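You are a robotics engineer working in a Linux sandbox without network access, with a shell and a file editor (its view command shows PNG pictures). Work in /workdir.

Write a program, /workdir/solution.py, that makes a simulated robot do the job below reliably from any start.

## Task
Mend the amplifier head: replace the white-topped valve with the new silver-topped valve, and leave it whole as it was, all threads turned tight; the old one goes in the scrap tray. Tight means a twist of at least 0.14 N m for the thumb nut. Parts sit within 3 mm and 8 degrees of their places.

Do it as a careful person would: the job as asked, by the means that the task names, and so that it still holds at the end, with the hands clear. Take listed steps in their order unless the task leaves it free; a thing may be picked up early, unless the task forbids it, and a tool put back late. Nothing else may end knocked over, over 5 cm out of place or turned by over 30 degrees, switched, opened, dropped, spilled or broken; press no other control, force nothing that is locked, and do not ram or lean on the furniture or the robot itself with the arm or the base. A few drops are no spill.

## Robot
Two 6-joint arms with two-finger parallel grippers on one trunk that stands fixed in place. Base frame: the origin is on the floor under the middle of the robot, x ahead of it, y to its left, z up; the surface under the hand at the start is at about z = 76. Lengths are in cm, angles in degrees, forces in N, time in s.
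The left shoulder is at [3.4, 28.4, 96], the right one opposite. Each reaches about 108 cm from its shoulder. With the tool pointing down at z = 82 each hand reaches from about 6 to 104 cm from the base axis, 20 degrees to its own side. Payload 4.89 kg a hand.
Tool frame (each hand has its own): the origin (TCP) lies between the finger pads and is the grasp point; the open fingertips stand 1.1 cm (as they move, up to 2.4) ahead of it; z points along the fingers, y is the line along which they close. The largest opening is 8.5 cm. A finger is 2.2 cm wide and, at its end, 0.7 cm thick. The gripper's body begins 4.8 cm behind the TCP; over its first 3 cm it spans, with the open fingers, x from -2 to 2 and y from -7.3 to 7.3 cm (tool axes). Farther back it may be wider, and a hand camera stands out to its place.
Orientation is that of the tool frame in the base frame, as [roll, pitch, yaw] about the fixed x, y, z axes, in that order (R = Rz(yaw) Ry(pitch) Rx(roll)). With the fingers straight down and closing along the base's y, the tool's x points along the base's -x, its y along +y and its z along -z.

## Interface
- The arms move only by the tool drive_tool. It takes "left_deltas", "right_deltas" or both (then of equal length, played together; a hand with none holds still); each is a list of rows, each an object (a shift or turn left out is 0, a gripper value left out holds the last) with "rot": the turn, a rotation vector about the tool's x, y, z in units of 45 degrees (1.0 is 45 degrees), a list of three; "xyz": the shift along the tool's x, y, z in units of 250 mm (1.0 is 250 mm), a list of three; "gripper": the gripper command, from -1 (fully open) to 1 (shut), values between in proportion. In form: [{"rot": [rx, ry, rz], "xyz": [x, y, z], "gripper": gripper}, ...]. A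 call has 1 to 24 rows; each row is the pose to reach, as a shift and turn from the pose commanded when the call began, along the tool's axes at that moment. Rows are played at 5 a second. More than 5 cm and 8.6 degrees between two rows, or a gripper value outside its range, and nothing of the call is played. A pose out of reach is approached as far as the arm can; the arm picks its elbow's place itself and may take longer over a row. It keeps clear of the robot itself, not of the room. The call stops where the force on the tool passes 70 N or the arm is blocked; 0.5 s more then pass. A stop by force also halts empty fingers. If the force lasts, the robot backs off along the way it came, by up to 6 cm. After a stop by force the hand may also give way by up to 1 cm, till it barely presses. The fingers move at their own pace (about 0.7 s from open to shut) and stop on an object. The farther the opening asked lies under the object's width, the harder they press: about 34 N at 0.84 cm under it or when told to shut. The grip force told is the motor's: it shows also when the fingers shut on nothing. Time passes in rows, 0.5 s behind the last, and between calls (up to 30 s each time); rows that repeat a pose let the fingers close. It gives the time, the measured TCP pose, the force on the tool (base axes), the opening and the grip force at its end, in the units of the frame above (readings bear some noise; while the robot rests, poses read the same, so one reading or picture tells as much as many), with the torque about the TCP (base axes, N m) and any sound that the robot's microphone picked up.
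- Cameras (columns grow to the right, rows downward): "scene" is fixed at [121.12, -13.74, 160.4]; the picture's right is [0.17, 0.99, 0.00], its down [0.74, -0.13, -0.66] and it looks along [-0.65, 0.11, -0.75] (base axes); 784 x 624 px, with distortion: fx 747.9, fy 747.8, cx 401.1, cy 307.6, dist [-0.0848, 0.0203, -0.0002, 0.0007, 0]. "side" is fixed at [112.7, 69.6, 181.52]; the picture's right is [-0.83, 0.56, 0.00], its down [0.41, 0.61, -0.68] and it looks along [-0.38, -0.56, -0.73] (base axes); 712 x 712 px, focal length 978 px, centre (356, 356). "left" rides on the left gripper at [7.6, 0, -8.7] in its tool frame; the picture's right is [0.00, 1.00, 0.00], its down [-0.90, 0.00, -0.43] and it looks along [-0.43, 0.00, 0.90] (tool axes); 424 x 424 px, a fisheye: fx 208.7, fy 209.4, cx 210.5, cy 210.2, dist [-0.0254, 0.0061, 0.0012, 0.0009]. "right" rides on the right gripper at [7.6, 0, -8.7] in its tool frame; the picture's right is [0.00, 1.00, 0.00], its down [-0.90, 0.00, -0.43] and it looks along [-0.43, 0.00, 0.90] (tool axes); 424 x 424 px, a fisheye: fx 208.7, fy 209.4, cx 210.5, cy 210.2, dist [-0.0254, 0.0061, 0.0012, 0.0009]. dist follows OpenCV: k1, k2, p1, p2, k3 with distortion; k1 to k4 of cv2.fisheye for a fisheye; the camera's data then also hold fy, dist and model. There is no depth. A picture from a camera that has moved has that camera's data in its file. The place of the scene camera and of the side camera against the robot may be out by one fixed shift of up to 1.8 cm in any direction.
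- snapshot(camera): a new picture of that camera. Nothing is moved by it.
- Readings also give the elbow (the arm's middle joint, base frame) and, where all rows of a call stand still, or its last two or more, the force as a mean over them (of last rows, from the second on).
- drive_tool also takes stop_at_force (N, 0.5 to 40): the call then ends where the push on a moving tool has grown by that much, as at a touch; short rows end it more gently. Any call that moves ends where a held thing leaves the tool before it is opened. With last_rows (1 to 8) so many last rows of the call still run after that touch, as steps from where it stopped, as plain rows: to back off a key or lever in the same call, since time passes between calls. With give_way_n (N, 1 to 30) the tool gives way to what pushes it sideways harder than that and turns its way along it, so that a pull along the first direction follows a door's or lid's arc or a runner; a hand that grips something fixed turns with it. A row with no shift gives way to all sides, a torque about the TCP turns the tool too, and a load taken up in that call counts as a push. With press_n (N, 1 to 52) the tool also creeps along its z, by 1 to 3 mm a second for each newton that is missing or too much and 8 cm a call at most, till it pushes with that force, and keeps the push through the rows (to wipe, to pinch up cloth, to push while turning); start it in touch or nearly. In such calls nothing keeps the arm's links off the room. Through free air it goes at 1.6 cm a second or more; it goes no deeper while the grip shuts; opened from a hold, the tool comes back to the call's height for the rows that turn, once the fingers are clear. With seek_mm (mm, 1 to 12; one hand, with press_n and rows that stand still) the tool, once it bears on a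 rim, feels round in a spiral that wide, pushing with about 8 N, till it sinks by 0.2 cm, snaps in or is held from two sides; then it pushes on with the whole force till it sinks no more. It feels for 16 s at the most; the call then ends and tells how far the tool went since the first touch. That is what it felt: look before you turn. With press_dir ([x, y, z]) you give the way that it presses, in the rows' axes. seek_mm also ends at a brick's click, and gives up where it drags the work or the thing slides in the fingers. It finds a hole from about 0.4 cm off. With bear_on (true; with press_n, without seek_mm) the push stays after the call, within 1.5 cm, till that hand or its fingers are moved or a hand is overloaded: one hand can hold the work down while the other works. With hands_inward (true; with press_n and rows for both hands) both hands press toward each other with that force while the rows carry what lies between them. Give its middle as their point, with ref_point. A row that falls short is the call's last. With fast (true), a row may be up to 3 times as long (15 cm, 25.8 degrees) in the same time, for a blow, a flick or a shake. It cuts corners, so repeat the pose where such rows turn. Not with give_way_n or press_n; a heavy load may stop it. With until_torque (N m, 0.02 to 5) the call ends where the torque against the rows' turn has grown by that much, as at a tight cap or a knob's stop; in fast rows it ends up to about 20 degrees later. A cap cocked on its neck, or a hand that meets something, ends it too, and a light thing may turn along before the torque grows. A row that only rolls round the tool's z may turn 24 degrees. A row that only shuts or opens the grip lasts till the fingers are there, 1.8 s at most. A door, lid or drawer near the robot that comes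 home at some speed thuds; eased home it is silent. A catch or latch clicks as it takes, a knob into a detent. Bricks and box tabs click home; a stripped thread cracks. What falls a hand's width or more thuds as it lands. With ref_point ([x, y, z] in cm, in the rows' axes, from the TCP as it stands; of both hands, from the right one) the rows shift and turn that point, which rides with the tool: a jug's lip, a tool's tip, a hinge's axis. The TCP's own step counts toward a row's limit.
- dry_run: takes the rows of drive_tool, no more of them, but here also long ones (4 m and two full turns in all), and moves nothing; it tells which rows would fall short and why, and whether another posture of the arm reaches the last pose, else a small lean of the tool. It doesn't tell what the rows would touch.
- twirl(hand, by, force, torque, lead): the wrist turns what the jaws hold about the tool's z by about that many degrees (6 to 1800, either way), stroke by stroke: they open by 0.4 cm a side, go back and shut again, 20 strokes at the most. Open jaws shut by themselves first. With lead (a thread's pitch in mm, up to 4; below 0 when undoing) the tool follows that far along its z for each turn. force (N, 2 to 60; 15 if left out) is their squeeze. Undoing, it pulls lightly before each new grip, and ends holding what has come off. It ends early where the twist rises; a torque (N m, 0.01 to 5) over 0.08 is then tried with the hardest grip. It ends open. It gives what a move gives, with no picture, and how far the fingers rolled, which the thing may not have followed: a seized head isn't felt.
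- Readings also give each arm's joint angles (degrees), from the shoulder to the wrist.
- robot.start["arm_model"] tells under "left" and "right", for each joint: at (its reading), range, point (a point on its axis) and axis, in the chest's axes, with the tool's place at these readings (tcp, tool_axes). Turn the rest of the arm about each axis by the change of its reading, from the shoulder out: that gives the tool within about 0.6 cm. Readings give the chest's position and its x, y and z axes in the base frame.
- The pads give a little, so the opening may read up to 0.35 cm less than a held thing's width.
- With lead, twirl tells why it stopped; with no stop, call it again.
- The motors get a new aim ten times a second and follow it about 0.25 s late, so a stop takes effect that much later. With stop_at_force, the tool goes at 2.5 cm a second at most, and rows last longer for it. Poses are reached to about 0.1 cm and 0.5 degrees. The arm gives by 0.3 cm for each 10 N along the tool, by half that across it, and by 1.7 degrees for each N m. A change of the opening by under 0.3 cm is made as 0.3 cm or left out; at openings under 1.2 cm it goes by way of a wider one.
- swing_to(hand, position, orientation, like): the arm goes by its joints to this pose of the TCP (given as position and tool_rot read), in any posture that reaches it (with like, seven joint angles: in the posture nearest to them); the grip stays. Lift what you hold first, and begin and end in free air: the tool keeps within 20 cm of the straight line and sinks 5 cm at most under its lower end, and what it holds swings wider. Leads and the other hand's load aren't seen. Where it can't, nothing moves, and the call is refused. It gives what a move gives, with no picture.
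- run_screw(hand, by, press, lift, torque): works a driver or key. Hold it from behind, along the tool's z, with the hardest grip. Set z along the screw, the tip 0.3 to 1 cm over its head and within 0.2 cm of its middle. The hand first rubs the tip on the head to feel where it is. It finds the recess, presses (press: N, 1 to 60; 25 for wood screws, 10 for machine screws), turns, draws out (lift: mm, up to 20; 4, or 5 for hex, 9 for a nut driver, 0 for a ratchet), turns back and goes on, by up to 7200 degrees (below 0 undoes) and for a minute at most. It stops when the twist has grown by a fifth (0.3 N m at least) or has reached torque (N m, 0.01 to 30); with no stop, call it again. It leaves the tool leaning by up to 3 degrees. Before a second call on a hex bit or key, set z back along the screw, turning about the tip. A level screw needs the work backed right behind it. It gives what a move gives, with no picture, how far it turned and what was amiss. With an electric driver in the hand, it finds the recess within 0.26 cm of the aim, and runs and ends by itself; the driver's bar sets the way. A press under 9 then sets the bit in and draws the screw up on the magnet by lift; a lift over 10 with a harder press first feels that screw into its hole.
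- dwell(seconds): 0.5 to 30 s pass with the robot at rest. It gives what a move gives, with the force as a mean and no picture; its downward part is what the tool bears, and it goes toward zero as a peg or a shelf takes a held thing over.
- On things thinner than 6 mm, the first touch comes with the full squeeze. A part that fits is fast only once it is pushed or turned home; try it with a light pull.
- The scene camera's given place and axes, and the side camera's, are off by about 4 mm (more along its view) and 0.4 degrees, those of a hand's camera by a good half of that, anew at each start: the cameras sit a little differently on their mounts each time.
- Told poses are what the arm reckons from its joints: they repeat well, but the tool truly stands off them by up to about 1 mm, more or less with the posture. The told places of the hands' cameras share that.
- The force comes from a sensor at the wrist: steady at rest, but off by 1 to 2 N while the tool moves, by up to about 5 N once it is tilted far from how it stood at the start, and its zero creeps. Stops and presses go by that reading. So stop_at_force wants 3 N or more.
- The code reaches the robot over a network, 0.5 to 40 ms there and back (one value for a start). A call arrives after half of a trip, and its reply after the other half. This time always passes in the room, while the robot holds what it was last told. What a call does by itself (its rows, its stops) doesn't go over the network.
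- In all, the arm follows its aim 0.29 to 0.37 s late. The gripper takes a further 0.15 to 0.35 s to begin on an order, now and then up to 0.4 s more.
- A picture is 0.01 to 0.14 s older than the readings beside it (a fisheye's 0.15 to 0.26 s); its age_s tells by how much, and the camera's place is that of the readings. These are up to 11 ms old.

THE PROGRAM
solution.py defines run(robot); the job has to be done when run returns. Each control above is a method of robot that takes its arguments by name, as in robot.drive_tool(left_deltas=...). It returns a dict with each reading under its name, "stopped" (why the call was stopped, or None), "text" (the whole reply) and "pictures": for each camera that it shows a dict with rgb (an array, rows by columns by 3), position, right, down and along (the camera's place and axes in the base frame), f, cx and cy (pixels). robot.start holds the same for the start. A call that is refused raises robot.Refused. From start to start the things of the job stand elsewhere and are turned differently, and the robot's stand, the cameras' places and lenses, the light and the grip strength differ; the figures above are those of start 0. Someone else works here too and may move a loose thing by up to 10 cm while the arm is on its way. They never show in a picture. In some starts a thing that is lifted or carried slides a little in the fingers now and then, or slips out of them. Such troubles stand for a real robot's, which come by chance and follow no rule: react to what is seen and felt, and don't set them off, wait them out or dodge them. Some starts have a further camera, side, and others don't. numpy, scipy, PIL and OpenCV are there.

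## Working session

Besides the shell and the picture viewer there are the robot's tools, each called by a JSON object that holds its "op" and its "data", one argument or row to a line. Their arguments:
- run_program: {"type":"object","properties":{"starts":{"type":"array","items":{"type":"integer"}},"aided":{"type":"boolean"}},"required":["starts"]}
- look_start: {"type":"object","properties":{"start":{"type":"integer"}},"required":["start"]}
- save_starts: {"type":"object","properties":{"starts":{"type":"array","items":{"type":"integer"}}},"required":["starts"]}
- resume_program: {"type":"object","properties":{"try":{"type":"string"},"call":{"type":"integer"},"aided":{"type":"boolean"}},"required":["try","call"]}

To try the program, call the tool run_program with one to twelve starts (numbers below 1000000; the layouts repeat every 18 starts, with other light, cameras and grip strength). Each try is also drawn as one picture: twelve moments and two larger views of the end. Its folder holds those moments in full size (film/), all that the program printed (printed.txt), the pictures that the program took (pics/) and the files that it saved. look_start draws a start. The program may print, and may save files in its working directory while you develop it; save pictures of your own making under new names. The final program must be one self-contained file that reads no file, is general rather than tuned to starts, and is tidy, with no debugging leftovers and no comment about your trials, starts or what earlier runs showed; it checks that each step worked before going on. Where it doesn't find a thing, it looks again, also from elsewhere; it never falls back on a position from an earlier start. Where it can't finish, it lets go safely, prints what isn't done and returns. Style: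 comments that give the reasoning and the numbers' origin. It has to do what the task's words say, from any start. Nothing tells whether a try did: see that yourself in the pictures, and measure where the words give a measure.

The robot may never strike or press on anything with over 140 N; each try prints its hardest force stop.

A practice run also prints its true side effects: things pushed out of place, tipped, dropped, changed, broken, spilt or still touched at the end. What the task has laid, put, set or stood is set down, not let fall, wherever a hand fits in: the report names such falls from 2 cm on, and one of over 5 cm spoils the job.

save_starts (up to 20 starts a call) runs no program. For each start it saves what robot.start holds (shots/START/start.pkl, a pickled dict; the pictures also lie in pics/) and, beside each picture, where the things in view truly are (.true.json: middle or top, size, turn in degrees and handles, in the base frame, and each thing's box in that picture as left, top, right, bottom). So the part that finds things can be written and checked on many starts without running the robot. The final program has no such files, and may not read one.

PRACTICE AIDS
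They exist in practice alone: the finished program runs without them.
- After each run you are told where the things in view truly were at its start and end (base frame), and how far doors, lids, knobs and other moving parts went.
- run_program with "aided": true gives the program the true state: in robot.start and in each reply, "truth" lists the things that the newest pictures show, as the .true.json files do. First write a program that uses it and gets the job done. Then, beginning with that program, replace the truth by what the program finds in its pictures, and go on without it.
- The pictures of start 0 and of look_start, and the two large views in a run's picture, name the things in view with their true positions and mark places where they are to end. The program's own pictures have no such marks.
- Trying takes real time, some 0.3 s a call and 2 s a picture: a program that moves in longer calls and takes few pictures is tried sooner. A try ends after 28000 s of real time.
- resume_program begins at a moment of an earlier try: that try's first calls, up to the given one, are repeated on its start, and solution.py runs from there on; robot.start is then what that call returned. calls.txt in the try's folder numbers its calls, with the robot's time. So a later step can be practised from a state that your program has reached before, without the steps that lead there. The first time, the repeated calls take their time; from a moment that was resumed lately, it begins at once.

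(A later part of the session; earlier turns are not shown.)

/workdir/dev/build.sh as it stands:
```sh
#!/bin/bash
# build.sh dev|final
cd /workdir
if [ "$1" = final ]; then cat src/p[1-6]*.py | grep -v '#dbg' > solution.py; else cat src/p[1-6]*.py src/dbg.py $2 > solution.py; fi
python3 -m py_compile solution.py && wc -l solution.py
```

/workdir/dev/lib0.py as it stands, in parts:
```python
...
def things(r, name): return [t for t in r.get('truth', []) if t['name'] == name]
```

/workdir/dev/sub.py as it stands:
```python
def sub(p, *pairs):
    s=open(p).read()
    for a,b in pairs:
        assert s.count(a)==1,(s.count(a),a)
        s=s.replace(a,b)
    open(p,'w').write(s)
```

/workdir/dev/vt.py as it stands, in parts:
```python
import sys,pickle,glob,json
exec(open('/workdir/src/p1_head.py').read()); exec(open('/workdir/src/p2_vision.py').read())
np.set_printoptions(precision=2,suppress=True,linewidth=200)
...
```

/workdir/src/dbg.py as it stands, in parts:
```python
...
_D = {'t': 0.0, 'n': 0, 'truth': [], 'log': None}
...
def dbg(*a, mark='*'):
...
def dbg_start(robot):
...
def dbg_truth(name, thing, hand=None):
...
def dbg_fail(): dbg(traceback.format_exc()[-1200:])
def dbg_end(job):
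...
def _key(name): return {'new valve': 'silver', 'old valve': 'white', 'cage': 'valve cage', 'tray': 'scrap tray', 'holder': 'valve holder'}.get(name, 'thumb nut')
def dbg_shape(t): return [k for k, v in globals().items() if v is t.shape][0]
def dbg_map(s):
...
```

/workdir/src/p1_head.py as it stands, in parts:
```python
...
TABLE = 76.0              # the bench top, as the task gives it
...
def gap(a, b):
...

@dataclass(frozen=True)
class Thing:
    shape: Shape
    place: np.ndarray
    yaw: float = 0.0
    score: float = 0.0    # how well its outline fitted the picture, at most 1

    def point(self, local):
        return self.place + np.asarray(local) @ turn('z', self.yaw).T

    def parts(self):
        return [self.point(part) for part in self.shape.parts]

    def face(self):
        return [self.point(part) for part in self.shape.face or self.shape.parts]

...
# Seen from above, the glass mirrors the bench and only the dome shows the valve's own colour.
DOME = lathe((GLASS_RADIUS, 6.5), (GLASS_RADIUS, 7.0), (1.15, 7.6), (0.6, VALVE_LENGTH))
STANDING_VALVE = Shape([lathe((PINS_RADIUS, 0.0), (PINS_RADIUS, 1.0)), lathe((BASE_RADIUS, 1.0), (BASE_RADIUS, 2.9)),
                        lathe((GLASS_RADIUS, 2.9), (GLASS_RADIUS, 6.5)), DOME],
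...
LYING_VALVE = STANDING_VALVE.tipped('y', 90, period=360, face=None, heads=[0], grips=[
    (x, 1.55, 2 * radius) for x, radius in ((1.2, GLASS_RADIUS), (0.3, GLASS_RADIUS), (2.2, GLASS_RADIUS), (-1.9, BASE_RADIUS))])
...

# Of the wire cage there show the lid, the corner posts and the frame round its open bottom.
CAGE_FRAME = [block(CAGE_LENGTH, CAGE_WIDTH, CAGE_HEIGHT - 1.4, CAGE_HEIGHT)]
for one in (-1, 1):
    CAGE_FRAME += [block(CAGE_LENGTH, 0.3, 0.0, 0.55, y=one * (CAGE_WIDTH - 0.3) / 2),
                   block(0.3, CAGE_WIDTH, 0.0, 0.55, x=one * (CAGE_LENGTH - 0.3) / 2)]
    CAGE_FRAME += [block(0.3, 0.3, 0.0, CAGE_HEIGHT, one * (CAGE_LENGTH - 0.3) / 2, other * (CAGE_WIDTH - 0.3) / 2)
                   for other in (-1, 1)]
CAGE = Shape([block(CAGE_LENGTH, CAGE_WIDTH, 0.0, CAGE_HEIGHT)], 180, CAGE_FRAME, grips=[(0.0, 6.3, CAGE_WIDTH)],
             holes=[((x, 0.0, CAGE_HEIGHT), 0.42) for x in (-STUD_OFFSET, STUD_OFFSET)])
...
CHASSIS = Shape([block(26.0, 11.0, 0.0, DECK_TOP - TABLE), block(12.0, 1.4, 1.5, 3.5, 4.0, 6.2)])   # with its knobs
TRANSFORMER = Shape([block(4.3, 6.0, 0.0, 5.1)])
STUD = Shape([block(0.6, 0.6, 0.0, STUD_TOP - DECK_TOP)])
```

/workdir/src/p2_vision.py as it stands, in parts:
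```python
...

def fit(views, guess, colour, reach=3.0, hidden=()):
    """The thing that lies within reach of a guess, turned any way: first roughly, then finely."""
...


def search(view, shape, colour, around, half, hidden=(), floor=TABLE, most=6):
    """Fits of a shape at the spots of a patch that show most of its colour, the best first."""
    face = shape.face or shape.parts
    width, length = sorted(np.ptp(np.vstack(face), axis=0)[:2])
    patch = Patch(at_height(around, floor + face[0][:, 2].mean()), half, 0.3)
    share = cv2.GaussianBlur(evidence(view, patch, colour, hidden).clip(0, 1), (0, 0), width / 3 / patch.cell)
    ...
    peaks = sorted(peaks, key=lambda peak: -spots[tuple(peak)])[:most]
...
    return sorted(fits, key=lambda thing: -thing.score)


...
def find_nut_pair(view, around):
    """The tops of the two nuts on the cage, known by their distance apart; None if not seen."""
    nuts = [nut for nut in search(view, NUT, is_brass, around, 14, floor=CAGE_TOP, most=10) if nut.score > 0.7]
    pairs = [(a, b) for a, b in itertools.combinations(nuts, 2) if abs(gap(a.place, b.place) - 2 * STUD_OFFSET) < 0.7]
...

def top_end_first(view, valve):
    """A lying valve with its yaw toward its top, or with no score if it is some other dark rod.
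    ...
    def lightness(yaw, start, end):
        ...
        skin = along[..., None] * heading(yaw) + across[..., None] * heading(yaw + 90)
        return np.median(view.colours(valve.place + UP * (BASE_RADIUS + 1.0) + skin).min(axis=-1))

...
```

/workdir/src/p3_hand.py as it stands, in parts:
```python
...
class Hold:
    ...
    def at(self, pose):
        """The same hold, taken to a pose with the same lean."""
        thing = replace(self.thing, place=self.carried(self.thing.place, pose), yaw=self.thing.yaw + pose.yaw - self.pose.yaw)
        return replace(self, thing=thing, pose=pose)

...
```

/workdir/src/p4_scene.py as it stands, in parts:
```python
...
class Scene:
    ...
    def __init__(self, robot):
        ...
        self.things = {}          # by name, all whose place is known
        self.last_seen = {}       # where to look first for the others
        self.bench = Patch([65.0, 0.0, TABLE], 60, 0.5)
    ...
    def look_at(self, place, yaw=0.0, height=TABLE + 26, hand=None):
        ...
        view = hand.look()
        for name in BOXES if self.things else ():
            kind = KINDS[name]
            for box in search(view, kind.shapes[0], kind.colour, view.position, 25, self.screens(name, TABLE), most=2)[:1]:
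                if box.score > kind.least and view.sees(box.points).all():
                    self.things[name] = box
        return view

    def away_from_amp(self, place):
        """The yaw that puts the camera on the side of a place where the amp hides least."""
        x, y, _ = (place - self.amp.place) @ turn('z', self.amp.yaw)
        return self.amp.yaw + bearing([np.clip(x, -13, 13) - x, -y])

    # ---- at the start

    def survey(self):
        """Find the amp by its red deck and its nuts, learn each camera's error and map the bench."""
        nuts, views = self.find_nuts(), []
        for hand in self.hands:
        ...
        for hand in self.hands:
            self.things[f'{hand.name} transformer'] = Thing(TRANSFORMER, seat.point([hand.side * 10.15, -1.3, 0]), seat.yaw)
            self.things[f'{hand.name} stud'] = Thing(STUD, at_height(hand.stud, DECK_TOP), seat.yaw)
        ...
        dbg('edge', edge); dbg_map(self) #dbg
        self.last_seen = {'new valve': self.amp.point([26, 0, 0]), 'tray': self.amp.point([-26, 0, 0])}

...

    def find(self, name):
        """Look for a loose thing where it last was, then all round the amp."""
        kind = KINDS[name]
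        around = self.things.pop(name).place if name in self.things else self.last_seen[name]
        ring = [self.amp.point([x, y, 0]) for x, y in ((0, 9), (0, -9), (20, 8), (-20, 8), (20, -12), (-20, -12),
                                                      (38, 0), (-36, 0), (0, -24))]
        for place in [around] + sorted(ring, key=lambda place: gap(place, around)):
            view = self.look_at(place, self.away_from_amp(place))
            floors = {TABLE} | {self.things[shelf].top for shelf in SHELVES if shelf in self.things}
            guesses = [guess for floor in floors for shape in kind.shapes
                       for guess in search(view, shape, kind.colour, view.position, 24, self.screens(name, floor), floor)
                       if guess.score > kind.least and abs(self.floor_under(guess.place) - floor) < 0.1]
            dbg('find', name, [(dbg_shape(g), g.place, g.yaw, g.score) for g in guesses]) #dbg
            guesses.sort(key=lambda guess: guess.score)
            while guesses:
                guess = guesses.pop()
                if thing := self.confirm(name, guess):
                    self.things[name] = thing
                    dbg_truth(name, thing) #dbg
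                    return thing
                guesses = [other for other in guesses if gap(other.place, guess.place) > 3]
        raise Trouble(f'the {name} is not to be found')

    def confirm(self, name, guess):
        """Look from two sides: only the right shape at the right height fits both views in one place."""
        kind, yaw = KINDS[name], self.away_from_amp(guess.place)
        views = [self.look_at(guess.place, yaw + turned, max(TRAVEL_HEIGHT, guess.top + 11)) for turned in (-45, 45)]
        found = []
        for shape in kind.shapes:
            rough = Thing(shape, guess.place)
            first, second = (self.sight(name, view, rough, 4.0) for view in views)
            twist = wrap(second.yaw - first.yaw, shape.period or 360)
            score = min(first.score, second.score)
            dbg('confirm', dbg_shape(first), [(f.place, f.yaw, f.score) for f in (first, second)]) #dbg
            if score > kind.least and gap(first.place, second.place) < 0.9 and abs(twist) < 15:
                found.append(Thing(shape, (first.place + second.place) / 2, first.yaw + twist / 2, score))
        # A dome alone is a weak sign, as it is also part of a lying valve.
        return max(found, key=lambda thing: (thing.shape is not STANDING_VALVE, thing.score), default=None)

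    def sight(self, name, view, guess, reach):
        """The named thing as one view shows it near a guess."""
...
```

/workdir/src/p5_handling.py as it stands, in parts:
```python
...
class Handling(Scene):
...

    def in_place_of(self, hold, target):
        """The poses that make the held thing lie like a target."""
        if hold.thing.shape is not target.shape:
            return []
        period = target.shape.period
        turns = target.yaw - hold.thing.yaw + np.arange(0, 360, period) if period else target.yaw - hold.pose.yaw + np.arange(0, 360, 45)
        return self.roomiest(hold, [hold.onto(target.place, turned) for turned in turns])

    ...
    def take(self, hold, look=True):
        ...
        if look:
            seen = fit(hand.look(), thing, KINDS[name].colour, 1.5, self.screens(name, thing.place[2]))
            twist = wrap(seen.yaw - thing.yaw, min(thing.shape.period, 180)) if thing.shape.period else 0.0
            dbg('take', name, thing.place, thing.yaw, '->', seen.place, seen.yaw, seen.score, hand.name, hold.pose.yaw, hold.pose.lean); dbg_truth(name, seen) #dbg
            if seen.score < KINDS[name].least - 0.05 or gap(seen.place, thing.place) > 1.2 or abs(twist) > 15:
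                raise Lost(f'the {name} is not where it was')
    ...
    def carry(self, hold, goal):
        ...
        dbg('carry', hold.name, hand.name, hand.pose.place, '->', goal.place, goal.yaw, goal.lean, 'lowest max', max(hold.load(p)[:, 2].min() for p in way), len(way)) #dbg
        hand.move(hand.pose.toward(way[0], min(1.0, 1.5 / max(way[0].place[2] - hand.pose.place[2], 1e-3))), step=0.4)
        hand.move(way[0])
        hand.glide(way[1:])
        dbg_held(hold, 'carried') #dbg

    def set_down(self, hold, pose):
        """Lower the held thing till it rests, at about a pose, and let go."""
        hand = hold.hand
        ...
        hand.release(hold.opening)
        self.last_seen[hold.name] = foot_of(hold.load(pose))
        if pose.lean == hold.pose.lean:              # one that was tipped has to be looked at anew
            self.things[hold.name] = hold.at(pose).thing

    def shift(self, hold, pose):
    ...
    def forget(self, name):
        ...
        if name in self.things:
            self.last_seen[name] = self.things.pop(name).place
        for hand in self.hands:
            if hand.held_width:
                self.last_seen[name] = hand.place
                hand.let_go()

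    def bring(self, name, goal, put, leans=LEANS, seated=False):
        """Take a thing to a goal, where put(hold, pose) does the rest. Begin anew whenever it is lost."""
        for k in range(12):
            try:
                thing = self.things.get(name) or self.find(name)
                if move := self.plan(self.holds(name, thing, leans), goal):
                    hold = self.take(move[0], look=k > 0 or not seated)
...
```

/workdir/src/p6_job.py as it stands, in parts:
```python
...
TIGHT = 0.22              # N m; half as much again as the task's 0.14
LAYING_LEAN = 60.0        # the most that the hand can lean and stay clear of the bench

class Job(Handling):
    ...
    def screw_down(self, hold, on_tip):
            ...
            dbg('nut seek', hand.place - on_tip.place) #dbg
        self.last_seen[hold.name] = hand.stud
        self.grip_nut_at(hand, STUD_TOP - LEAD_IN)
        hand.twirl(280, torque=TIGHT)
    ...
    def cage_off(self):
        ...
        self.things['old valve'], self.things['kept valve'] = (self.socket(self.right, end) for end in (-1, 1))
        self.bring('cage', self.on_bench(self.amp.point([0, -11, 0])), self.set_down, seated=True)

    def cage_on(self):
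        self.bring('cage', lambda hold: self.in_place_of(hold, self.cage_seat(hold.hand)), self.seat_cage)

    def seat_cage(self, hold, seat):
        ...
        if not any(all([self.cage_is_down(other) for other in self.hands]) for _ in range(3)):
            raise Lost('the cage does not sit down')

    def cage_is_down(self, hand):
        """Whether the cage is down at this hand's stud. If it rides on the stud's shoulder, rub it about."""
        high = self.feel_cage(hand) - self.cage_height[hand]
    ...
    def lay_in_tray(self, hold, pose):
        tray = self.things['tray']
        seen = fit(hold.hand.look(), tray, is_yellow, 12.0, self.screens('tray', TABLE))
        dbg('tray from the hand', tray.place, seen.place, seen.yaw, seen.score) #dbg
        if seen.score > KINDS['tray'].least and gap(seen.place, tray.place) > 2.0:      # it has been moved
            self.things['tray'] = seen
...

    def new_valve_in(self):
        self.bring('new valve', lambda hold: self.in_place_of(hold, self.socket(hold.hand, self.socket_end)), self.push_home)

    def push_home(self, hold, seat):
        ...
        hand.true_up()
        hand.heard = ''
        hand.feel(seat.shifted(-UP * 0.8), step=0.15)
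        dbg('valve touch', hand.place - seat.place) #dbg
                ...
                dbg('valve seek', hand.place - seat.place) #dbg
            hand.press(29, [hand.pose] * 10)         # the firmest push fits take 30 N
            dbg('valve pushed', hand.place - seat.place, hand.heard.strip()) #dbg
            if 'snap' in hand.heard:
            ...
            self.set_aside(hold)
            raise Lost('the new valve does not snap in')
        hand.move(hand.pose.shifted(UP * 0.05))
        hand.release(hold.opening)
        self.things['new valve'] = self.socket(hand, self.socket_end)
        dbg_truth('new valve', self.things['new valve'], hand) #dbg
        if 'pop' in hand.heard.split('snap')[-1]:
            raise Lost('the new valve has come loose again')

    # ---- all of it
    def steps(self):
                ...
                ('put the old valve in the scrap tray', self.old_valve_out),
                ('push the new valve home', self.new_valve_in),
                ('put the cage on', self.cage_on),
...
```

```bash
cd /workdir; cat > /tmp/e.py <<'E'
exec(open('dev/sub.py').read())
sub('src/p1_head.py',
("""# Of the wire cage there show the lid, the corner posts and the frame round its open bottom.
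CAGE_FRAME = [block(CAGE_LENGTH, CAGE_WIDTH, CAGE_HEIGHT - 1.4, CAGE_HEIGHT)]
for one in (-1, 1):
    CAGE_FRAME += [block(CAGE_LENGTH, 0.3, 0.0, 0.55, y=one * (CAGE_WIDTH - 0.3) / 2),
                   block(0.3, CAGE_WIDTH, 0.0, 0.55, x=one * (CAGE_LENGTH - 0.3) / 2)]
    CAGE_FRAME += [block(0.3, 0.3, 0.0, CAGE_HEIGHT, one * (CAGE_LENGTH - 0.3) / 2, other * (CAGE_WIDTH - 0.3) / 2)
                   for other in (-1, 1)]
""","""# Of the cage there show the lid, the frame round its open bottom and the bars between them.
CAGE_FRAME = [block(CAGE_LENGTH, CAGE_WIDTH, CAGE_HEIGHT - 1.4, CAGE_HEIGHT),
              *(block(CAGE_LENGTH, 0.3, 0.0, 0.55, y=y) for y in (-2.65, 2.65)),
              *(block(0.3, CAGE_WIDTH, 0.0, 0.55, x=x) for x in (-6.55, 6.55)),
              *(block(0.3, 0.3, 0.0, CAGE_HEIGHT, x, y) for x in (-6.55, 6.55) for y in (-2.65, 2.65)),
              *(block(0.1, 0.1, 0.0, CAGE_HEIGHT, x, y) for x in (-6.55, 6.55) for y in (-0.85, 0.85)),
              *(block(0.1, 0.1, 0.0, CAGE_HEIGHT, x, y) for x in (-4.3, -3.25, -1.1, 0, 1.1, 3.25, 4.3) for y in (-2.65, 2.65))]
"""),
("TRANSFORMER = Shape([block(4.3, 6.0, 0.0, 5.1)])","TRANSFORMERS = {'right': Shape([block(4.3, 6.0, 0.0, 4.15)]), 'left': Shape([block(4.3, 6.0, 0.0, 5.15)])}"),
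("""DOME = lathe((GLASS_RADIUS, 6.5), (GLASS_RADIUS, 7.0), (1.15, 7.6), (0.6, VALVE_LENGTH))
STANDING_VALVE = Shape([lathe((PINS_RADIUS, 0.0), (PINS_RADIUS, 1.0)), lathe((BASE_RADIUS, 1.0), (BASE_RADIUS, 2.9)),
                        lathe((GLASS_RADIUS, 2.9), (GLASS_RADIUS, 6.5)), DOME],
                       0, [lathe((1.35, 7.2), (1.0, 7.8), (0.6, VALVE_LENGTH))], grips=[(0.0, 5.6, 2 * GLASS_RADIUS)])
""","""STANDING_VALVE = Shape([lathe((PINS_RADIUS, 0.0), (PINS_RADIUS, 1.0)), lathe((BASE_RADIUS, 1.0), (BASE_RADIUS, 2.9)),
                        lathe((GLASS_RADIUS, 2.9), (GLASS_RADIUS, 7.0), (1.15, 7.6), (0.6, VALVE_LENGTH))],
                       0, [lathe((1.35, 7.2), (1.0, 7.8), (0.6, VALVE_LENGTH))], grips=[(0.0, 5.6, 2 * GLASS_RADIUS)])
"""))
s=open('src/p4_scene.py').read()
a=s.index('@dataclass(frozen=True)\nclass Kind'); b=s.index("BOXES =")
s=s[:a]+'''@dataclass(frozen=True)
class Kind:
    """How a loose thing is known in a picture."""
    colour: object
    least: dict           # for each way that it can rest, the score to reach: some two thirds of a true fit's


VALVE_KIND = Kind(is_grey, {LYING_VALVE: 0.45, STANDING_VALVE: 0.55})
NUT_KIND = Kind(is_brass, {NUT: 0.6, NUT_ON_RIM: 0.6})
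KINDS = {'new valve': VALVE_KIND, 'old valve': VALVE_KIND, 'kept valve': VALVE_KIND,
         'right nut': NUT_KIND, 'left nut': NUT_KIND,
         'cage': Kind(is_grey, {CAGE: 0.5, CAGE_ON_SIDE: 0.28, CAGE_ON_END: 0.35, CAGE_ON_BACK: 0.35}),
         'tray': Kind(is_yellow, {TRAY: 0.5}),
         'holder': Kind(is_pale, {HOLDER: 0.5})}
'''+s[b:]
a=s.index("        for name in BOXES if"); b=s.index("    def away_from_amp")
s=s[:a]+'''        for name in BOXES if self.things else ():
            for box in self.spot(name, view, TABLE, most=2):
                # A view from the side places it less well; that counts only if it shows a move.
                known = self.things.get(name)
                if view.sees(box.points).all() and (not known or box.score > known.score - 0.05 or gap(box.place, known.place) > 2):
                    self.things[name] = box
                break
        return view

    def spot(self, name, view, floor, most=6):
        """What in a view may be the named thing, resting at a height; the likeliest first."""
        kind, hidden = KINDS[name], self.screens(name, floor)
        return [guess for shape, least in kind.least.items()
                for guess in search(view, shape, kind.colour, hidden, at_height(view.position, floor), most)
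                if guess.score > least]

'''+s[b:]
a=s.index("    def find(self, name)")
s=s[:a]+'''    def find(self, name):
        """Look for a loose thing where it last was, then all round the amp."""
        around = self.things.pop(name).place if name in self.things else self.last_seen[name]
        ring = [self.amp.point([x, y, 0]) for x, y in ((0, 11), (0, -9), (20, 8), (-20, 8), (20, -12), (-20, -12),
                                                      (38, 0), (-36, 0), (0, -24))]
        for place in [around] + sorted(ring, key=lambda place: gap(place, around)):
            view = self.look_at(place, self.away_from_amp(place))
            floors = {TABLE} | {self.things[shelf].top for shelf in SHELVES if shelf in self.things}
            guesses = [guess for floor in floors for guess in self.spot(name, view, floor)
                       if abs(self.floor_under(guess.place) - floor) < 0.1]
            dbg('find', name, [(dbg_shape(g), g.place, g.yaw, g.score) for g in guesses]) #dbg
            guesses.sort(key=lambda guess: guess.score / KINDS[name].least[guess.shape])
            while guesses:
                guess = guesses.pop()
                if thing := self.confirm(name, guess):
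                    self.things[name] = thing
                    dbg_truth(name, thing) #dbg
                    return thing
                guesses = [other for other in guesses if gap(other.place, guess.place) > 3]
        raise Trouble(f'the {name} is not to be found')

    def confirm(self, name, guess):
        """Look from two sides: only the right shape at the right height fits both views in one place."""
        least, yaw = KINDS[name].least, self.away_from_amp(guess.place)
        views = [self.look_at(guess.place, yaw + turned, max(TRAVEL_HEIGHT, guess.top + 11)) for turned in (-45, 45)]
        fits = [self.sight(name, views, Thing(shape, guess.place)) for shape in least]
        dbg('confirm', [(dbg_shape(f), f.place, f.yaw, f.score) for f in fits]) #dbg
        # A dome alone is a weak sign, as it is also part of a lying valve.
        return max((thing for thing in fits if thing.score > least[thing.shape]),
                   key=lambda thing: (thing.shape is not STANDING_VALVE, thing.score), default=None)

    def sight(self, name, views, guess):
        """The named thing as the views show it near a guess; with no score if it is the wrong valve."""
        thing = fit(views, guess, KINDS[name].colour, self.screens(name, guess.place[2]), 6.0)
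        if thing.shape is LYING_VALVE:
            thing = top_end_first(views, thing)
        if KINDS[name] is VALVE_KIND:
            dbg('  whiteness', [whiteness(view, thing) for view in views]) #dbg
            if (np.mean([whiteness(view, thing) for view in views]) > WHITE) != (name == 'old valve'):
                return replace(thing, score=0.0)
        return thing
'''
s=s.replace("Thing(TRANSFORMER, seat.point([hand.side * 10.15, -1.3, 0]), seat.yaw)","Thing(\n                TRANSFORMERS[hand.name], seat.point([hand.side * 10.15, -1.3, 0]), seat.yaw)")
open('src/p4_scene.py','w').write(s)
sub('src/p2_vision.py',
("def fit(views, guess, colour, reach=3.0, hidden=()):","def fit(views, guess, colour, hidden, reach):"),
('''def search(view, shape, colour, around, half, hidden=(), floor=TABLE, most=6):
    """Fits of a shape at the spots of a patch that show most of its colour, the best first."""''',
'''def search(view, shape, colour, hidden, around, most, half=24.0):
    """Fits of a shape at the spots round a place on its floor that show most of its colour, the best first."""'''),
("    patch = Patch(at_height(around, floor + face[0][:, 2].mean()), half, 0.3)","    patch = Patch(around + UP * face[0][:, 2].mean(), half, 0.3)"),
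("fits = [fit([view], Thing(shape, at_height(patch.point(*peak), floor)), colour, length / 2.5, hidden) for peak in peaks]",
 "fits = [fit([view], Thing(shape, at_height(patch.point(*peak), around[2])), colour, hidden, length / 2.5) for peak in peaks]"),
("search(view, NUT, is_brass, around, 14, floor=CAGE_TOP, most=10)","search(view, NUT, is_brass, (), at_height(around, CAGE_TOP), 10, 14.0)"),
("def top_end_first(view, valve):","def top_end_first(views, valve):"),
("        return np.median(view.colours(valve.place + UP * (BASE_RADIUS + 1.0) + skin).min(axis=-1))",
 "        return np.median([view.colours(valve.place + UP * (BASE_RADIUS + 1.0) + skin).min(axis=-1) for view in views])"))
sub('src/p5_handling.py',
("seen = fit(hand.look(), thing, KINDS[name].colour, 1.5, self.screens(name, thing.place[2]))","seen = fit([hand.look()], thing, KINDS[name].colour, self.screens(name, thing.place[2]), 1.5)"),
("seen.score < KINDS[name].least - 0.05 or","seen.score < 0.85 * KINDS[name].least[thing.shape] or"),
("""    def bring(self, name, goal, put, leans=LEANS, seated=False):
        \"\"\"Take a thing to a goal, where put(hold, pose) does the rest. Begin anew whenever it is lost.\"\"\"
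        for k in range(12):
            try:
                thing = self.things.get(name) or self.find(name)
""","""    def bring(self, name, goal, put, leans=LEANS, seated=False, prepare=lambda: None):
        \"\"\"Take a thing to a goal, where put(hold, pose) does the rest. Begin anew whenever it is lost.\"\"\"
        for k in range(12):
            try:
                if name not in self.things:
                    self.find(name)
                prepare()
                thing = self.things[name]
"""))
sub('src/p6_job.py',
("seen = fit(hold.hand.look(), tray, is_yellow, 12.0, self.screens('tray', TABLE))","seen = fit([hold.hand.look()], tray, is_yellow, self.screens('tray', TABLE), 12.0)"),
("seen.score > KINDS['tray'].least and","seen.score > 0.8 * KINDS['tray'].least[TRAY] and"),
("""        self.bring('cage', self.on_bench(self.amp.point([0, -11, 0])), self.set_down, seated=True)

    def cage_on(self):
        self.bring('cage', lambda hold: self.in_place_of(hold, self.cage_seat(hold.hand)), self.seat_cage)
""","""        self.park_cage(seated=True)

    def park_cage(self, seated=False):
        self.bring('cage', self.on_bench(self.amp.point([0, -11, 0])), self.set_down, seated=seated)

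    def cage_on(self):
        self.bring('cage', lambda hold: self.in_place_of(hold, self.cage_seat(hold.hand)), self.seat_cage,
                   prepare=self.keep_valves_home)
"""),
("""            raise Lost('the cage does not sit down')
""","""            raise Lost('the cage does not sit down')
        if self.valve_popped():
            raise Lost('a valve has come loose under the cage')
"""),
("""    def new_valve_in(self):
        self.bring('new valve', lambda hold: self.in_place_of(hold, self.socket(hold.hand, self.socket_end)), self.push_home)
""","""    def socket_of(self, name, hand):
        return self.socket(hand, self.socket_end if name == 'new valve' else -self.socket_end)

    def valve_in(self, name):
        self.bring(name, lambda hold: self.in_place_of(hold, self.socket_of(name, hold.hand)), self.push_home)
"""),
("""        hand.heard = ''
        hand.feel(seat""","""        self.hush()
        hand.feel(seat"""),
("            hand.press(29, [hand.pose] * 10)         # the firmest push fits take 30 N\n","            hand.press(HOME, [hand.pose] * 10)\n"),
("raise Lost('the new valve does not snap in')","raise Lost('the valve does not snap in')"),
("""        self.things['new valve'] = self.socket(hand, self.socket_end)
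        dbg_truth('new valve', self.things['new valve'], hand) #dbg
        if 'pop' in hand.heard.split('snap')[-1]:
            raise Lost('the new valve has come loose again')
""","""        self.things[hold.name] = self.socket_of(hold.name, hand)
        dbg_truth('new valve', self.things[hold.name], hand) #dbg

    def hush(self):
        for hand in self.hands:
            hand.heard = ''

    def valve_popped(self):
        \"\"\"A valve pops as it leaves its seat, and snaps as it goes home.\"\"\"
        return any('pop' in hand.heard.split('snap')[-1] for hand in self.hands)

    def keep_valves_home(self):
        \"\"\"A knock has loosened a valve, but which? Press on each with the shut fingertips.\"\"\"
        if not self.valve_popped():
            return
        if self.things['cage'].place[2] > TABLE + 1.0:
            self.park_cage()
        hand = self.nearer_hand(self.amp.place)
        for name in ('new valve', 'kept valve'):
            top = Pose(at_height(self.socket_of(name, hand).place, VALVE_TOP + fingertip(0)))
            self.use(hand).travel(top.shifted(UP * 2.5), 0.0)
            if hand.feel(top.shifted(-UP * 0.6)):
                hand.press(HOME, [hand.pose] * 10)
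                dbg('valve pressed', name, hand.place - top.place, hand.heard.strip()) #dbg
                hand.move(top.shifted(UP * 2.5))
            else:
                self.forget(name)
                self.valve_in(name)
        self.hush()
"""),
("('push the new valve home', self.new_valve_in)","('push the new valve home', lambda: self.valve_in('new valve'))"),
("LAYING_LEAN =","HOME = 29.0               # N; the task's firmest push fits take 30\nLAYING_LEAN ="))
sub('src/dbg.py',("def dbg_shape(t): return [k for k, v in globals().items() if v is t.shape][0]","def dbg_shape(t): return ([k for k, v in globals().items() if v is t.shape] + ['T' + k for k, v in TRANSFORMERS.items() if v is t.shape])[0]"))
E
python3 /tmp/e.py; dev/build.sh dev
cat > dev/pre.py <<'E'

def boot(robot, run):
    dbg_start(robot)
    if 'arm_model' not in robot.start: robot.start['arm_model']=pickle.load(open('/workdir/shots/0/start.pkl','rb'))['arm_model']
    robot.start.setdefault('chest position',[0,0,96])
    job=Job(robot)
    st=pickle.load(open(f'/workdir/runs/{run}/state.pkl','rb'))
    job.bare=st['bare']
    for k,(s,p,y) in st['things'].items():
        job.things[k]=Thing(TRANSFORMERS[k.split()[0]] if 'transformer' in k else globals()[s],p,y)
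    for h,(m,s) in zip(job.hands,st['hands']): h.mount,h.studs=m,s
    rel=(job.bench.points-job.amp.place)@heading(job.amp.yaw+90)
    job.bare&=rel<19
    job.beyond_edge=[replace(job.amp, shape=Shape([block(140.0, 50.0, 0.0, 0.0, y=19.5 + 25.0)]))]
    log=open(f'/workdir/runs/{run}/log.txt').read()
    import re
    nf=[float(x) for x in re.findall(r'nut felt (\S+)',log)]
    job.nut_height=dict(zip((job.left,job.right),nf))
    m=re.search(r'cage felt \((\S+) (\S+)\)',log)
    if m: job.cage_height={job.right:float(m.group(1)),job.left:float(m.group(2))}
    m=re.search(r'white -1=(\S+) 1=(\S+)',log)
    if m: job.socket_end=-1 if float(m.group(1))>float(m.group(2)) else 1
    return job
def go(job, steps):
    try:
        for s in steps: dbg('STEP'); s()
        print('done')
    except Exception as e: dbg_fail(); print('FAIL',repr(e))
    job.stand_back(); dbg_end(job)
def show(robot, tag, names=('thumb',), cam='scene'):
    robot.snapshot(camera=cam)
    print(tag,[(t['name'][:7],np.array(t['centre']),t['yaw'],t['tilt']) for t in _D['truth'] if t['name'].startswith(names)])
E
cat > dev/x1.py <<'E'
def run(robot):
    robot.start.setdefault('truth',[])
    job=boot(robot,'025_start7')
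    job.last_seen['cage']=job.things.pop('cage').place
    for h in job.hands:
        t=job.things[h.name+' transformer']; job.things[h.name+' nut']=Thing(NUT,at_height(t.place,t.top))
    for n in ('new valve','kept valve'): job.things[n]=job.socket_of(n,job.left)
    job.left.heard='snap pop'
    go(job,[job.cage_on, lambda: job.nut_on(job.left), lambda: job.nut_on(job.right)])
E
cat dev/pre.py dev/x1.py > /tmp/x.py; dev/build.sh dev /tmp/x.py; sed -n 320,327p runs/025_start7/calls.txt | cut -c1-150; grep "white \|felt" runs/025_start7/log.txt
```

```text
1553 solution.py
1594 solution.py
320 675.1 s snapshot
321 676.6 s drive_tool
322 677.9 s drive_tool
323 681.1 s drive_tool
324 683.6 s dwell
325 683.6 s snapshot
326 685.1 s drive_tool
327 687.0 s drive_tool
*68 [118] nut felt 92.52
*120 [261] nut felt 92.51
*177 [404] cage felt (91.34 91.37)
*198 [443] white -1=197.07 1=5.68
```

{"op": "resume_program", "data": {
  "try": "025_start7",
  "call": 327,
  "aided": true
}}

```text
start 7: the program ran to its end; ended at 1262 s after 214 calls; force stops 0; side effects: none; picture: runs/026_start7/film.png
truly, at the start (base frame, cm): valve cage middle [63.5, 0.0, 85.0], turned -90.0 degrees; silver-topped valve middle [63.5, 2.2, 84.2], turned -90.0 degrees; silver-topped valve middle [53.4, 23.0, 77.5], turned 172.0 degrees; thumb nut middle [63.5, 5.4, 89.5], turned -90.0 degrees; thumb nut middle [63.5, -5.4, 89.5], turned -90.0 degrees; white-topped valve middle [63.5, -2.2, 84.2], turned -90.0 degrees; scrap top [69.6, -28.9, 76.4], turned -87.0 degrees; valve holder middle [59.8, 26.5, 77.0], turned -95.0 degrees; amp head middle [62.8, 0.0, 83.1], turned -90.0 degrees
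truly, at the end (base frame, cm): valve cage middle [63.5, 0.0, 85.0], turned 90.0 degrees; silver-topped valve middle [63.5, 2.2, 84.2], turned -90.0 degrees; silver-topped valve middle [63.5, -2.2, 84.2], turned 52.0 degrees; thumb nut middle [63.5, 5.4, 89.5], turned -19.0 degrees; thumb nut middle [63.5, -5.4, 89.5], turned 173.0 degrees; white-topped valve middle [69.2, -29.2, 78.0], turned -174.0 degrees; scrap top [69.6, -28.9, 76.4], turned -87.0 degrees; valve holder middle [59.8, 26.5, 77.0], turned -95.0 degrees; scrap tray middle [69.6, -28.9, 77.4], turned -87.0 degrees
done
```

```bash
cd /workdir; cat > dev/lg <<'E'
#!/bin/bash
grep '^[*!+]' runs/$1/log.txt | grep -v "whiteness" | cut -c1-${2:-230}
E
chmod +x dev/lg; dev/lg 026_start7 260
```

```text
*0 [0] STEP
*3 [690] find cage ((CAGE_ON_SIDE [46.41  2.16 76.  ] 93.98 0.34))
*9 [714] confirm ((CAGE [46.66  2.23 76.  ] 93.37 0.34) (CAGE_ON_SIDE [46.29  2.13 76.  ] 93.90 0.58) (CAGE_ON_END [43.11 -0.   76.  ] 92.71 0.20) (CAGE_ON_BACK [48.95  2.69 76.  ] 93.32 0.15))
*9 [714]   truth cage [46.29  2.13 76.  ] 93.90 (([46.3  2.2 78.8] -86.00 90))
!12 [724] l 10x [63.45 -2.26 90.73] 0 -0 err [ 0.   -0.03 -0.14] o=None w=0.0 gf=27.9 f=[-4.2, 3.7, 28.6] m=0.01 press_n=29.00 heard=snap 
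*12 [724] valve pressed new valve [ 0.   -0.05  0.04] snap pop         snap
*17 [733] valve pressed kept valve [ 0.09 -0.04  0.05] snap pop         snap
*22 [741] take cage [46.29  2.13 76.  ] 93.90 -> [46.24  2.23 76.  ] 94.08 0.58 left -86.10 45.00
*22 [741]   truth cage [46.24  2.23 76.  ] 94.08 (([46.3  2.2 78.8] -86.00 90))
+27 [748]    held grasp valve ca [-0.04 -0.03  0.  ] w=8.0 yaw -86 tilt 90 hand -86 45
*27 [748] carry cage left [46.27  1.88 81.16] -> [60.34 20.35 83.06] -86.10 -45.00 lowest max 83.02 17
+31 [755]    held carried valve ca [0.   0.   0.01] w=8.0 yaw -172 tilt 90 hand -86 -45
*33 [760] set down [-0.03  0.03  0.02]
*40 [769] find cage ((CAGE_ON_SIDE [60.4  13.73 76.  ] 93.31 0.34) (CAGE_ON_END [60.32 17.91 76.  ] 3.38 0.52))
*46 [783] confirm ((CAGE [60.01 17.65 76.  ] 5.26 0.30) (CAGE_ON_SIDE [61.1 17.  76. ] 185.55 0.22) (CAGE_ON_END [60.4  17.97 76.  ] 4.17 0.69) (CAGE_ON_BACK [63.22 18.37 76.  ] 4.03 0.19))
*46 [783]   truth cage [60.4  17.97 76.  ] 4.17 (([60.5 17.9 82.7] 4.00 90))
*49 [789] take cage [60.4  17.97 76.  ] 4.17 -> [60.29 17.93 76.  ] 4.34 0.68 left 4.17 45.00
*49 [789]   truth cage [60.29 17.93 76.  ] 4.34 (([60.5 17.9 82.7] 4.00 90))
+54 [797]    held grasp valve ca [ 0.21 -0.13  0.  ] w=5.6 yaw -86 tilt 90 hand 4 45
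*54 [797] carry cage left [63.93 18.2  86.85] -> [69.2  26.64 83.65] -85.83 -45.00 lowest max 80.57 20
+58 [804]    held carried valve ca [0.   0.   0.13] w=5.6 yaw 94 tilt 1 hand -86 -45
*60 [810] set down [ 0.05 -0.04 -0.16]
*67 [819] find cage ((CAGE [69.44 22.46 76.  ] 94.23 0.80) (CAGE [69.42 22.45 76.  ] 94.08 0.75))
*73 [836] confirm ((CAGE [69.42 22.45 76.  ] 94.30 0.79) (CAGE_ON_SIDE [68.31 22.49 76.  ] 93.44 0.20) (CAGE_ON_END [69.58 23.83 76.  ] 273.33 0.23) (CAGE_ON_BACK [69.43 22.44 76.  ] 94.05 0.38))
*73 [836]   truth cage [69.42 22.45 76.  ] 94.30 (([69.5 22.4 80. ] 94.00 0))
*76 [841] take cage [69.42 22.45 76.  ] 94.30 -> [69.47 22.42 76.  ] 94.17 0.92 left -85.70 0
*76 [841]   truth cage [69.47 22.42 76.  ] 94.17 (([69.5 22.4 80. ] 94.00 0))
+81 [849]    held grasp valve ca [ 0.03 -0.02  0.  ] w=5.57 yaw 94 tilt 0 hand -86 0
*81 [849] carry cage left [69.47 22.42 83.5 ] -> [63.45 -0.04 88.5 ] -90.00 0.00 lowest max 91.20 17
+85 [856]    held carried valve ca [ 0.05 -0.06  0.  ] w=5.57 yaw 90 tilt 0 hand -90 0
*87 [865] cage touch [ 0.02 -0.    0.2 ]
*91 [869]   truth cage [63.45 -0.04 81.  ] 90.00 (([63.5  0.  85. ] 90.00 0))
*97 [883] cage end right 0.02
*103 [897] cage end left -0.02
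*103 [897] STEP
*108 [906] take left nut [64.85 10.16 86.15] 0.00 -> [65.02 10.47 86.15] 0.00 0.95 left -90.00 0
*108 [906]   truth left nut [65.02 10.47 86.15] 0.00 (([65.1 10.5 86.7] 8.00 0))
+113 [914]    held grasp thumb nu [-0.02  0.03  0.1 ] w=2.18 yaw 8 tilt 1 hand -90 0
*113 [914] carry left nut left [65.02 10.47 88.7 ] -> [63.45  5.36 92.75] -90.00 0.00 lowest max 91.20 6
+117 [918]    held carried thumb nu [0.05 0.14 0.05] w=2.18 yaw 8 tilt 1 hand -90 0
*118 [921] nut touch [ 0.09 -0.03 -0.65]
!122 [951] l [63.51  5.43 92.22] o=None w=3.23 gf=0.0 f=[0.9, 0.6, -0.3] m=-0.01 torque=0.22 by=280 fingers rolled=280.00 strokes=3 
!148 [1057] l [63.55  5.44 91.7 ] o=None w=3.17 gf=0.0 f=[0.3, 0.3, -0.1] m=-0.02 torque=0.22 by=900 fingers rolled=446.00 strokes=5 the twist at the wrist rose to the torque asked for
!149 [1069] l [63.55  5.42 91.7 ] o=None w=3.17 gf=0.0 f=[0.6, 0.1, 0.1] m=0.01 torque=0.22 by=900 fingers rolled=1.00 strokes=2 the twist at the wrist rose to the torque asked for
*155 [1080] nut done True 0.00
*156 [1080] STEP
*161 [1089] take right nut [ 64.83 -10.14  85.15] 0.00 -> [ 64.91 -10.06  85.15] 0.00 0.93 right 90.00 0
*161 [1089]   truth right nut [ 64.91 -10.06  85.15] 0.00 (([ 64.7 -10.2  85.7] -157.00 0))
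+166 [1097]    held grasp thumb nu [-0.01 -0.14  0.1 ] w=2.05 yaw -157 tilt 0 hand 90 0
*166 [1097] carry right nut right [ 64.91 -10.06  87.7 ] -> [63.62 -5.33 92.75] 90.00 0.00 lowest max 91.20 6
+170 [1101]    held carried thumb nu [-0.02 -0.07  0.05] w=2.05 yaw -157 tilt 0 hand 90 0
*171 [1104] nut touch [ 0.02 -0.05 -0.08]
!172 [1107] r 4x [63.64 -5.38 92.67] 90 -0 err [-0.14  0.11 -0.58] o=None w=2.05 gf=37.6 f=[-1.6, -0.7, 0.6] m=0.0 press_n=6 seek_mm=4 the right tool went since the first touch=(-0.13 0.09 -0.59) stopped in row 4 (right hand)=it sank and bears again, or is hel
*172 [1107] nut seek [-0.12  0.06 -0.66]
!176 [1130] r [63.57 -5.41 92.1 ] o=None w=3.17 gf=0.2 f=[-0.7, -0.7, -0.2] m=0.01 torque=0.22 by=280 fingers rolled=280.00 strokes=3 
!191 [1165] r 14x [63.62 -5.33 91.85] -129 0 err [-0.07 -0.   -0.04] o=None w=2.05 gf=3.6 f=[-1.3, -0.7, 0.1] m=-0.03 until_torque=0.08 stopped in row 14 (right hand)=the held thing left the tool; the commanded pose is now the measured one stopped in row 14 (r
!202 [1233] r [63.43 -5.43 91.53] o=None w=3.17 gf=0.0 f=[-1.0, -0.5, -0.6] m=0.0 torque=0.22 by=900 fingers rolled=382.00 strokes=5 the twist at the wrist rose to the torque asked for
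!203 [1245] r [63.44 -5.42 91.53] o=None w=3.17 gf=0.0 f=[-1.0, -0.6, -0.7] m=-0.02 torque=0.22 by=900 fingers rolled=0.00 strokes=2 the twist at the wrist rose to the torque asked for
*210 [1256] nut done True 0.00
*214 [1262] END real 626.36
```

View /workdir/runs/026_start7/film.png

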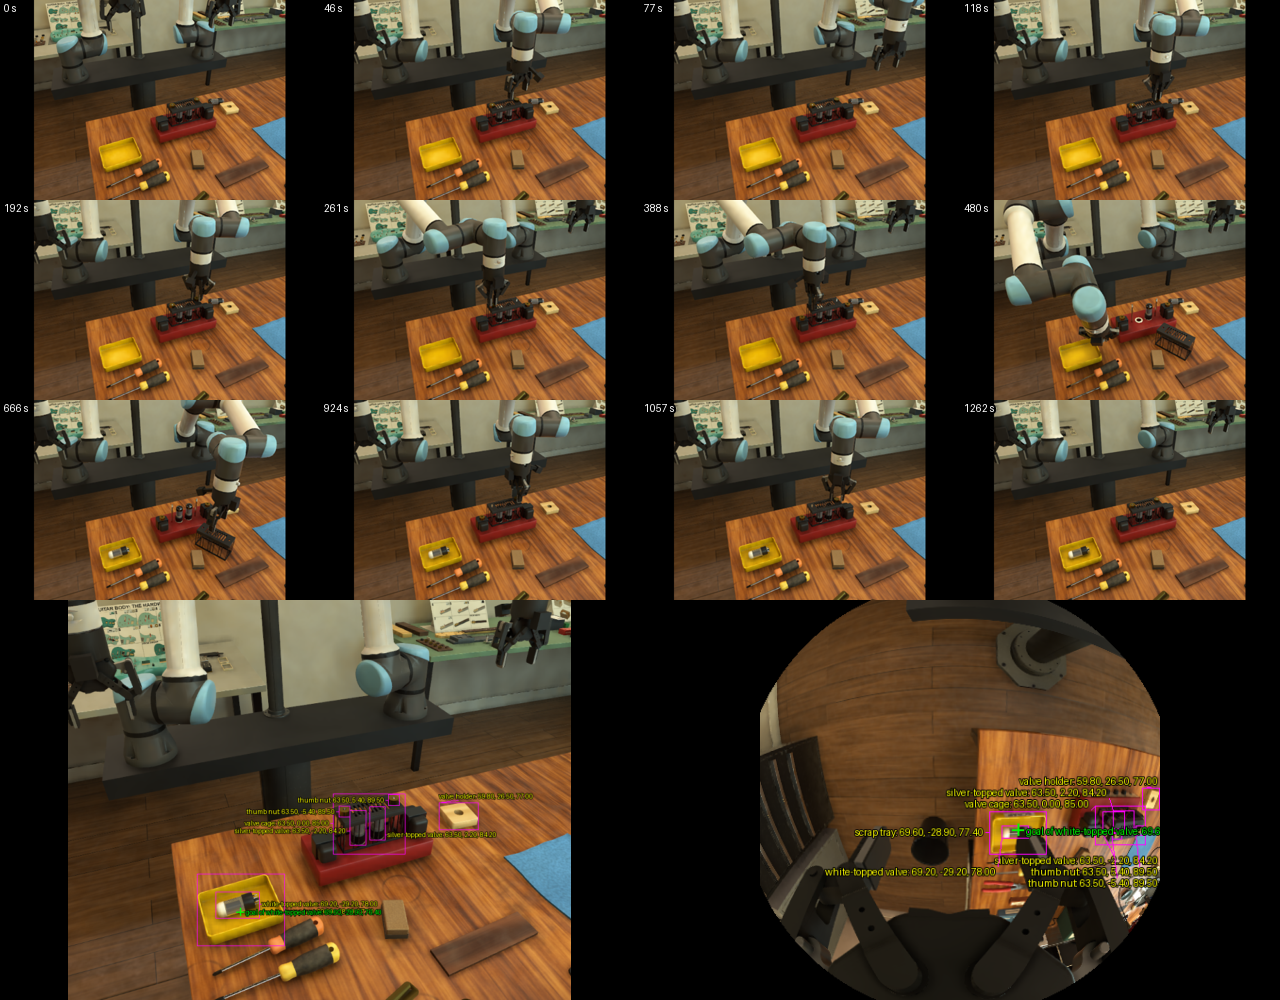

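```bash
cd /workdir; cat > /tmp/e.py <<'E'
exec(open('dev/sub.py').read())
sub('src/p4_scene.py',
("self.last_seen = {}       # where to look first for the others","self.last_seen = {}       # how the others last were, which tells where to look first"),
("self.last_seen = {'new valve': self.amp.point([26, 0, 0]), 'tray': self.amp.point([-26, 0, 0])}",
 "self.last_seen = {'new valve': Thing(LYING_VALVE, self.amp.point([26, 0, 0])),      # the places that were\n                          'tray': Thing(TRAY, self.amp.point([-26, 0, 0]))}                 # just looked over"),
("        around = self.things.pop(name).place if name in self.things else self.last_seen[name]\n","        last = self.things.pop(name, None) or self.last_seen[name]\n"),
("for place in [around] + sorted(ring, key=lambda place: gap(place, around)):","for place in [last.place] + sorted(ring, key=lambda place: gap(place, last.place)):"),
("""                    self.things[name] = thing
                    dbg_truth(name, thing) #dbg
                    return thing
""","""                    # Of the yaws that look alike, the one nearest to the last is the likeliest.
                    self.things[name] = replace(thing, yaw=last.yaw + wrap(thing.yaw - last.yaw, thing.shape.period or 360))
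                    dbg_truth(name, thing) #dbg
                    return self.things[name]
"""))
sub('src/p5_handling.py',
("""    def in_place_of(self, hold, target):
        \"\"\"The poses that make the held thing lie like a target.\"\"\"
        if hold.thing.shape is not target.shape:
            return []
        period = target.shape.period
        turns = target.yaw - hold.thing.yaw + np.arange(0, 360, period) if period else target.yaw - hold.pose.yaw + np.arange(0, 360, 45)
""","""    def in_place_of(self, hold, target):
        \"\"\"The poses that make the held thing lie like a target: the same way round, unless it is round.\"\"\"
        if hold.thing.shape is not target.shape:
            return []
        turns = [target.yaw - hold.thing.yaw] if target.shape.period else target.yaw - hold.pose.yaw + np.arange(0, 360, 45)
"""),
("""        hand.move(hand.pose.toward(way[0], min(1.0, 1.5 / max(way[0].place[2] - hand.pose.place[2], 1e-3))), step=0.4)
        hand.move(way[0])
        hand.glide(way[1:])
""","""        try:
            hand.move(hand.pose.toward(way[0], min(1.0, 1.5 / max(way[0].place[2] - hand.pose.place[2], 1e-3))), step=0.4)
            hand.move(way[0])
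            hand.glide(way[1:])
        finally:
            self.last_seen[hold.name] = hold.at(hand.pose).thing
"""),
("""        self.last_seen[hold.name] = foot_of(hold.load(pose))
        if pose.lean == hold.pose.lean:              # one that was tipped has to be looked at anew
            self.things[hold.name] = hold.at(pose).thing
""","""        if pose.lean == hold.pose.lean:              # one that was tipped has to be looked at anew
            self.things[hold.name] = hold.at(pose).thing
"""),
("""            self.last_seen[name] = self.things.pop(name).place
        for hand in self.hands:
            if hand.held_width:
                self.last_seen[name] = hand.place
                hand.let_go()
""","""            self.last_seen[name] = self.things.pop(name)
        for hand in self.hands:
            hand.let_go()
"""))
sub('src/p3_hand.py',
("""        \"\"\"The same hold, taken to a pose with the same lean.\"\"\"
        thing = replace(self.thing, place=self.carried(self.thing.place, pose), yaw=self.thing.yaw + pose.yaw - self.pose.yaw)
""","""        \"\"\"The same hold, taken to a pose. With another lean, the thing's place is right but not its shape.\"\"\"
        thing = replace(self.thing, place=foot_of(self.load(pose)), yaw=self.thing.yaw + pose.yaw - self.pose.yaw)
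"""))
sub('src/p6_job.py',("        self.last_seen[hold.name] = hand.stud\n",""))
E
python3 /tmp/e.py; dev/build.sh dev; grep -n "last_seen" src/*.py
```

```text
1553 solution.py
src/p4_scene.py:28:        self.last_seen = {}       # how the others last were, which tells where to look first
src/p4_scene.py:113:        self.last_seen = {'new valve': Thing(LYING_VALVE, self.amp.point([26, 0, 0])),      # the places that were
src/p4_scene.py:146:        last = self.things.pop(name, None) or self.last_seen[name]
src/p5_handling.py:140:            self.last_seen[hold.name] = hold.at(hand.pose).thing
src/p5_handling.py:168:            self.last_seen[name] = self.things.pop(name)
```

```bash
cd /workdir; cat > /tmp/e.py <<'E'
exec(open('dev/sub.py').read())
sub('src/p3_hand.py',
("""        \"\"\"The same hold, taken to a pose. With another lean, the thing's place is right but not its shape.\"\"\"
        thing = replace(self.thing, place=foot_of(self.load(pose)), yaw=self.thing.yaw + pose.yaw - self.pose.yaw)
""","""        \"\"\"The same hold, taken to a pose with the same lean.\"\"\"
        thing = replace(self.thing, place=self.carried(self.thing.place, pose), yaw=self.thing.yaw + pose.yaw - self.pose.yaw)
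"""))
E
python3 /tmp/e.py; dev/build.sh dev
```

```text
1553 solution.py
```

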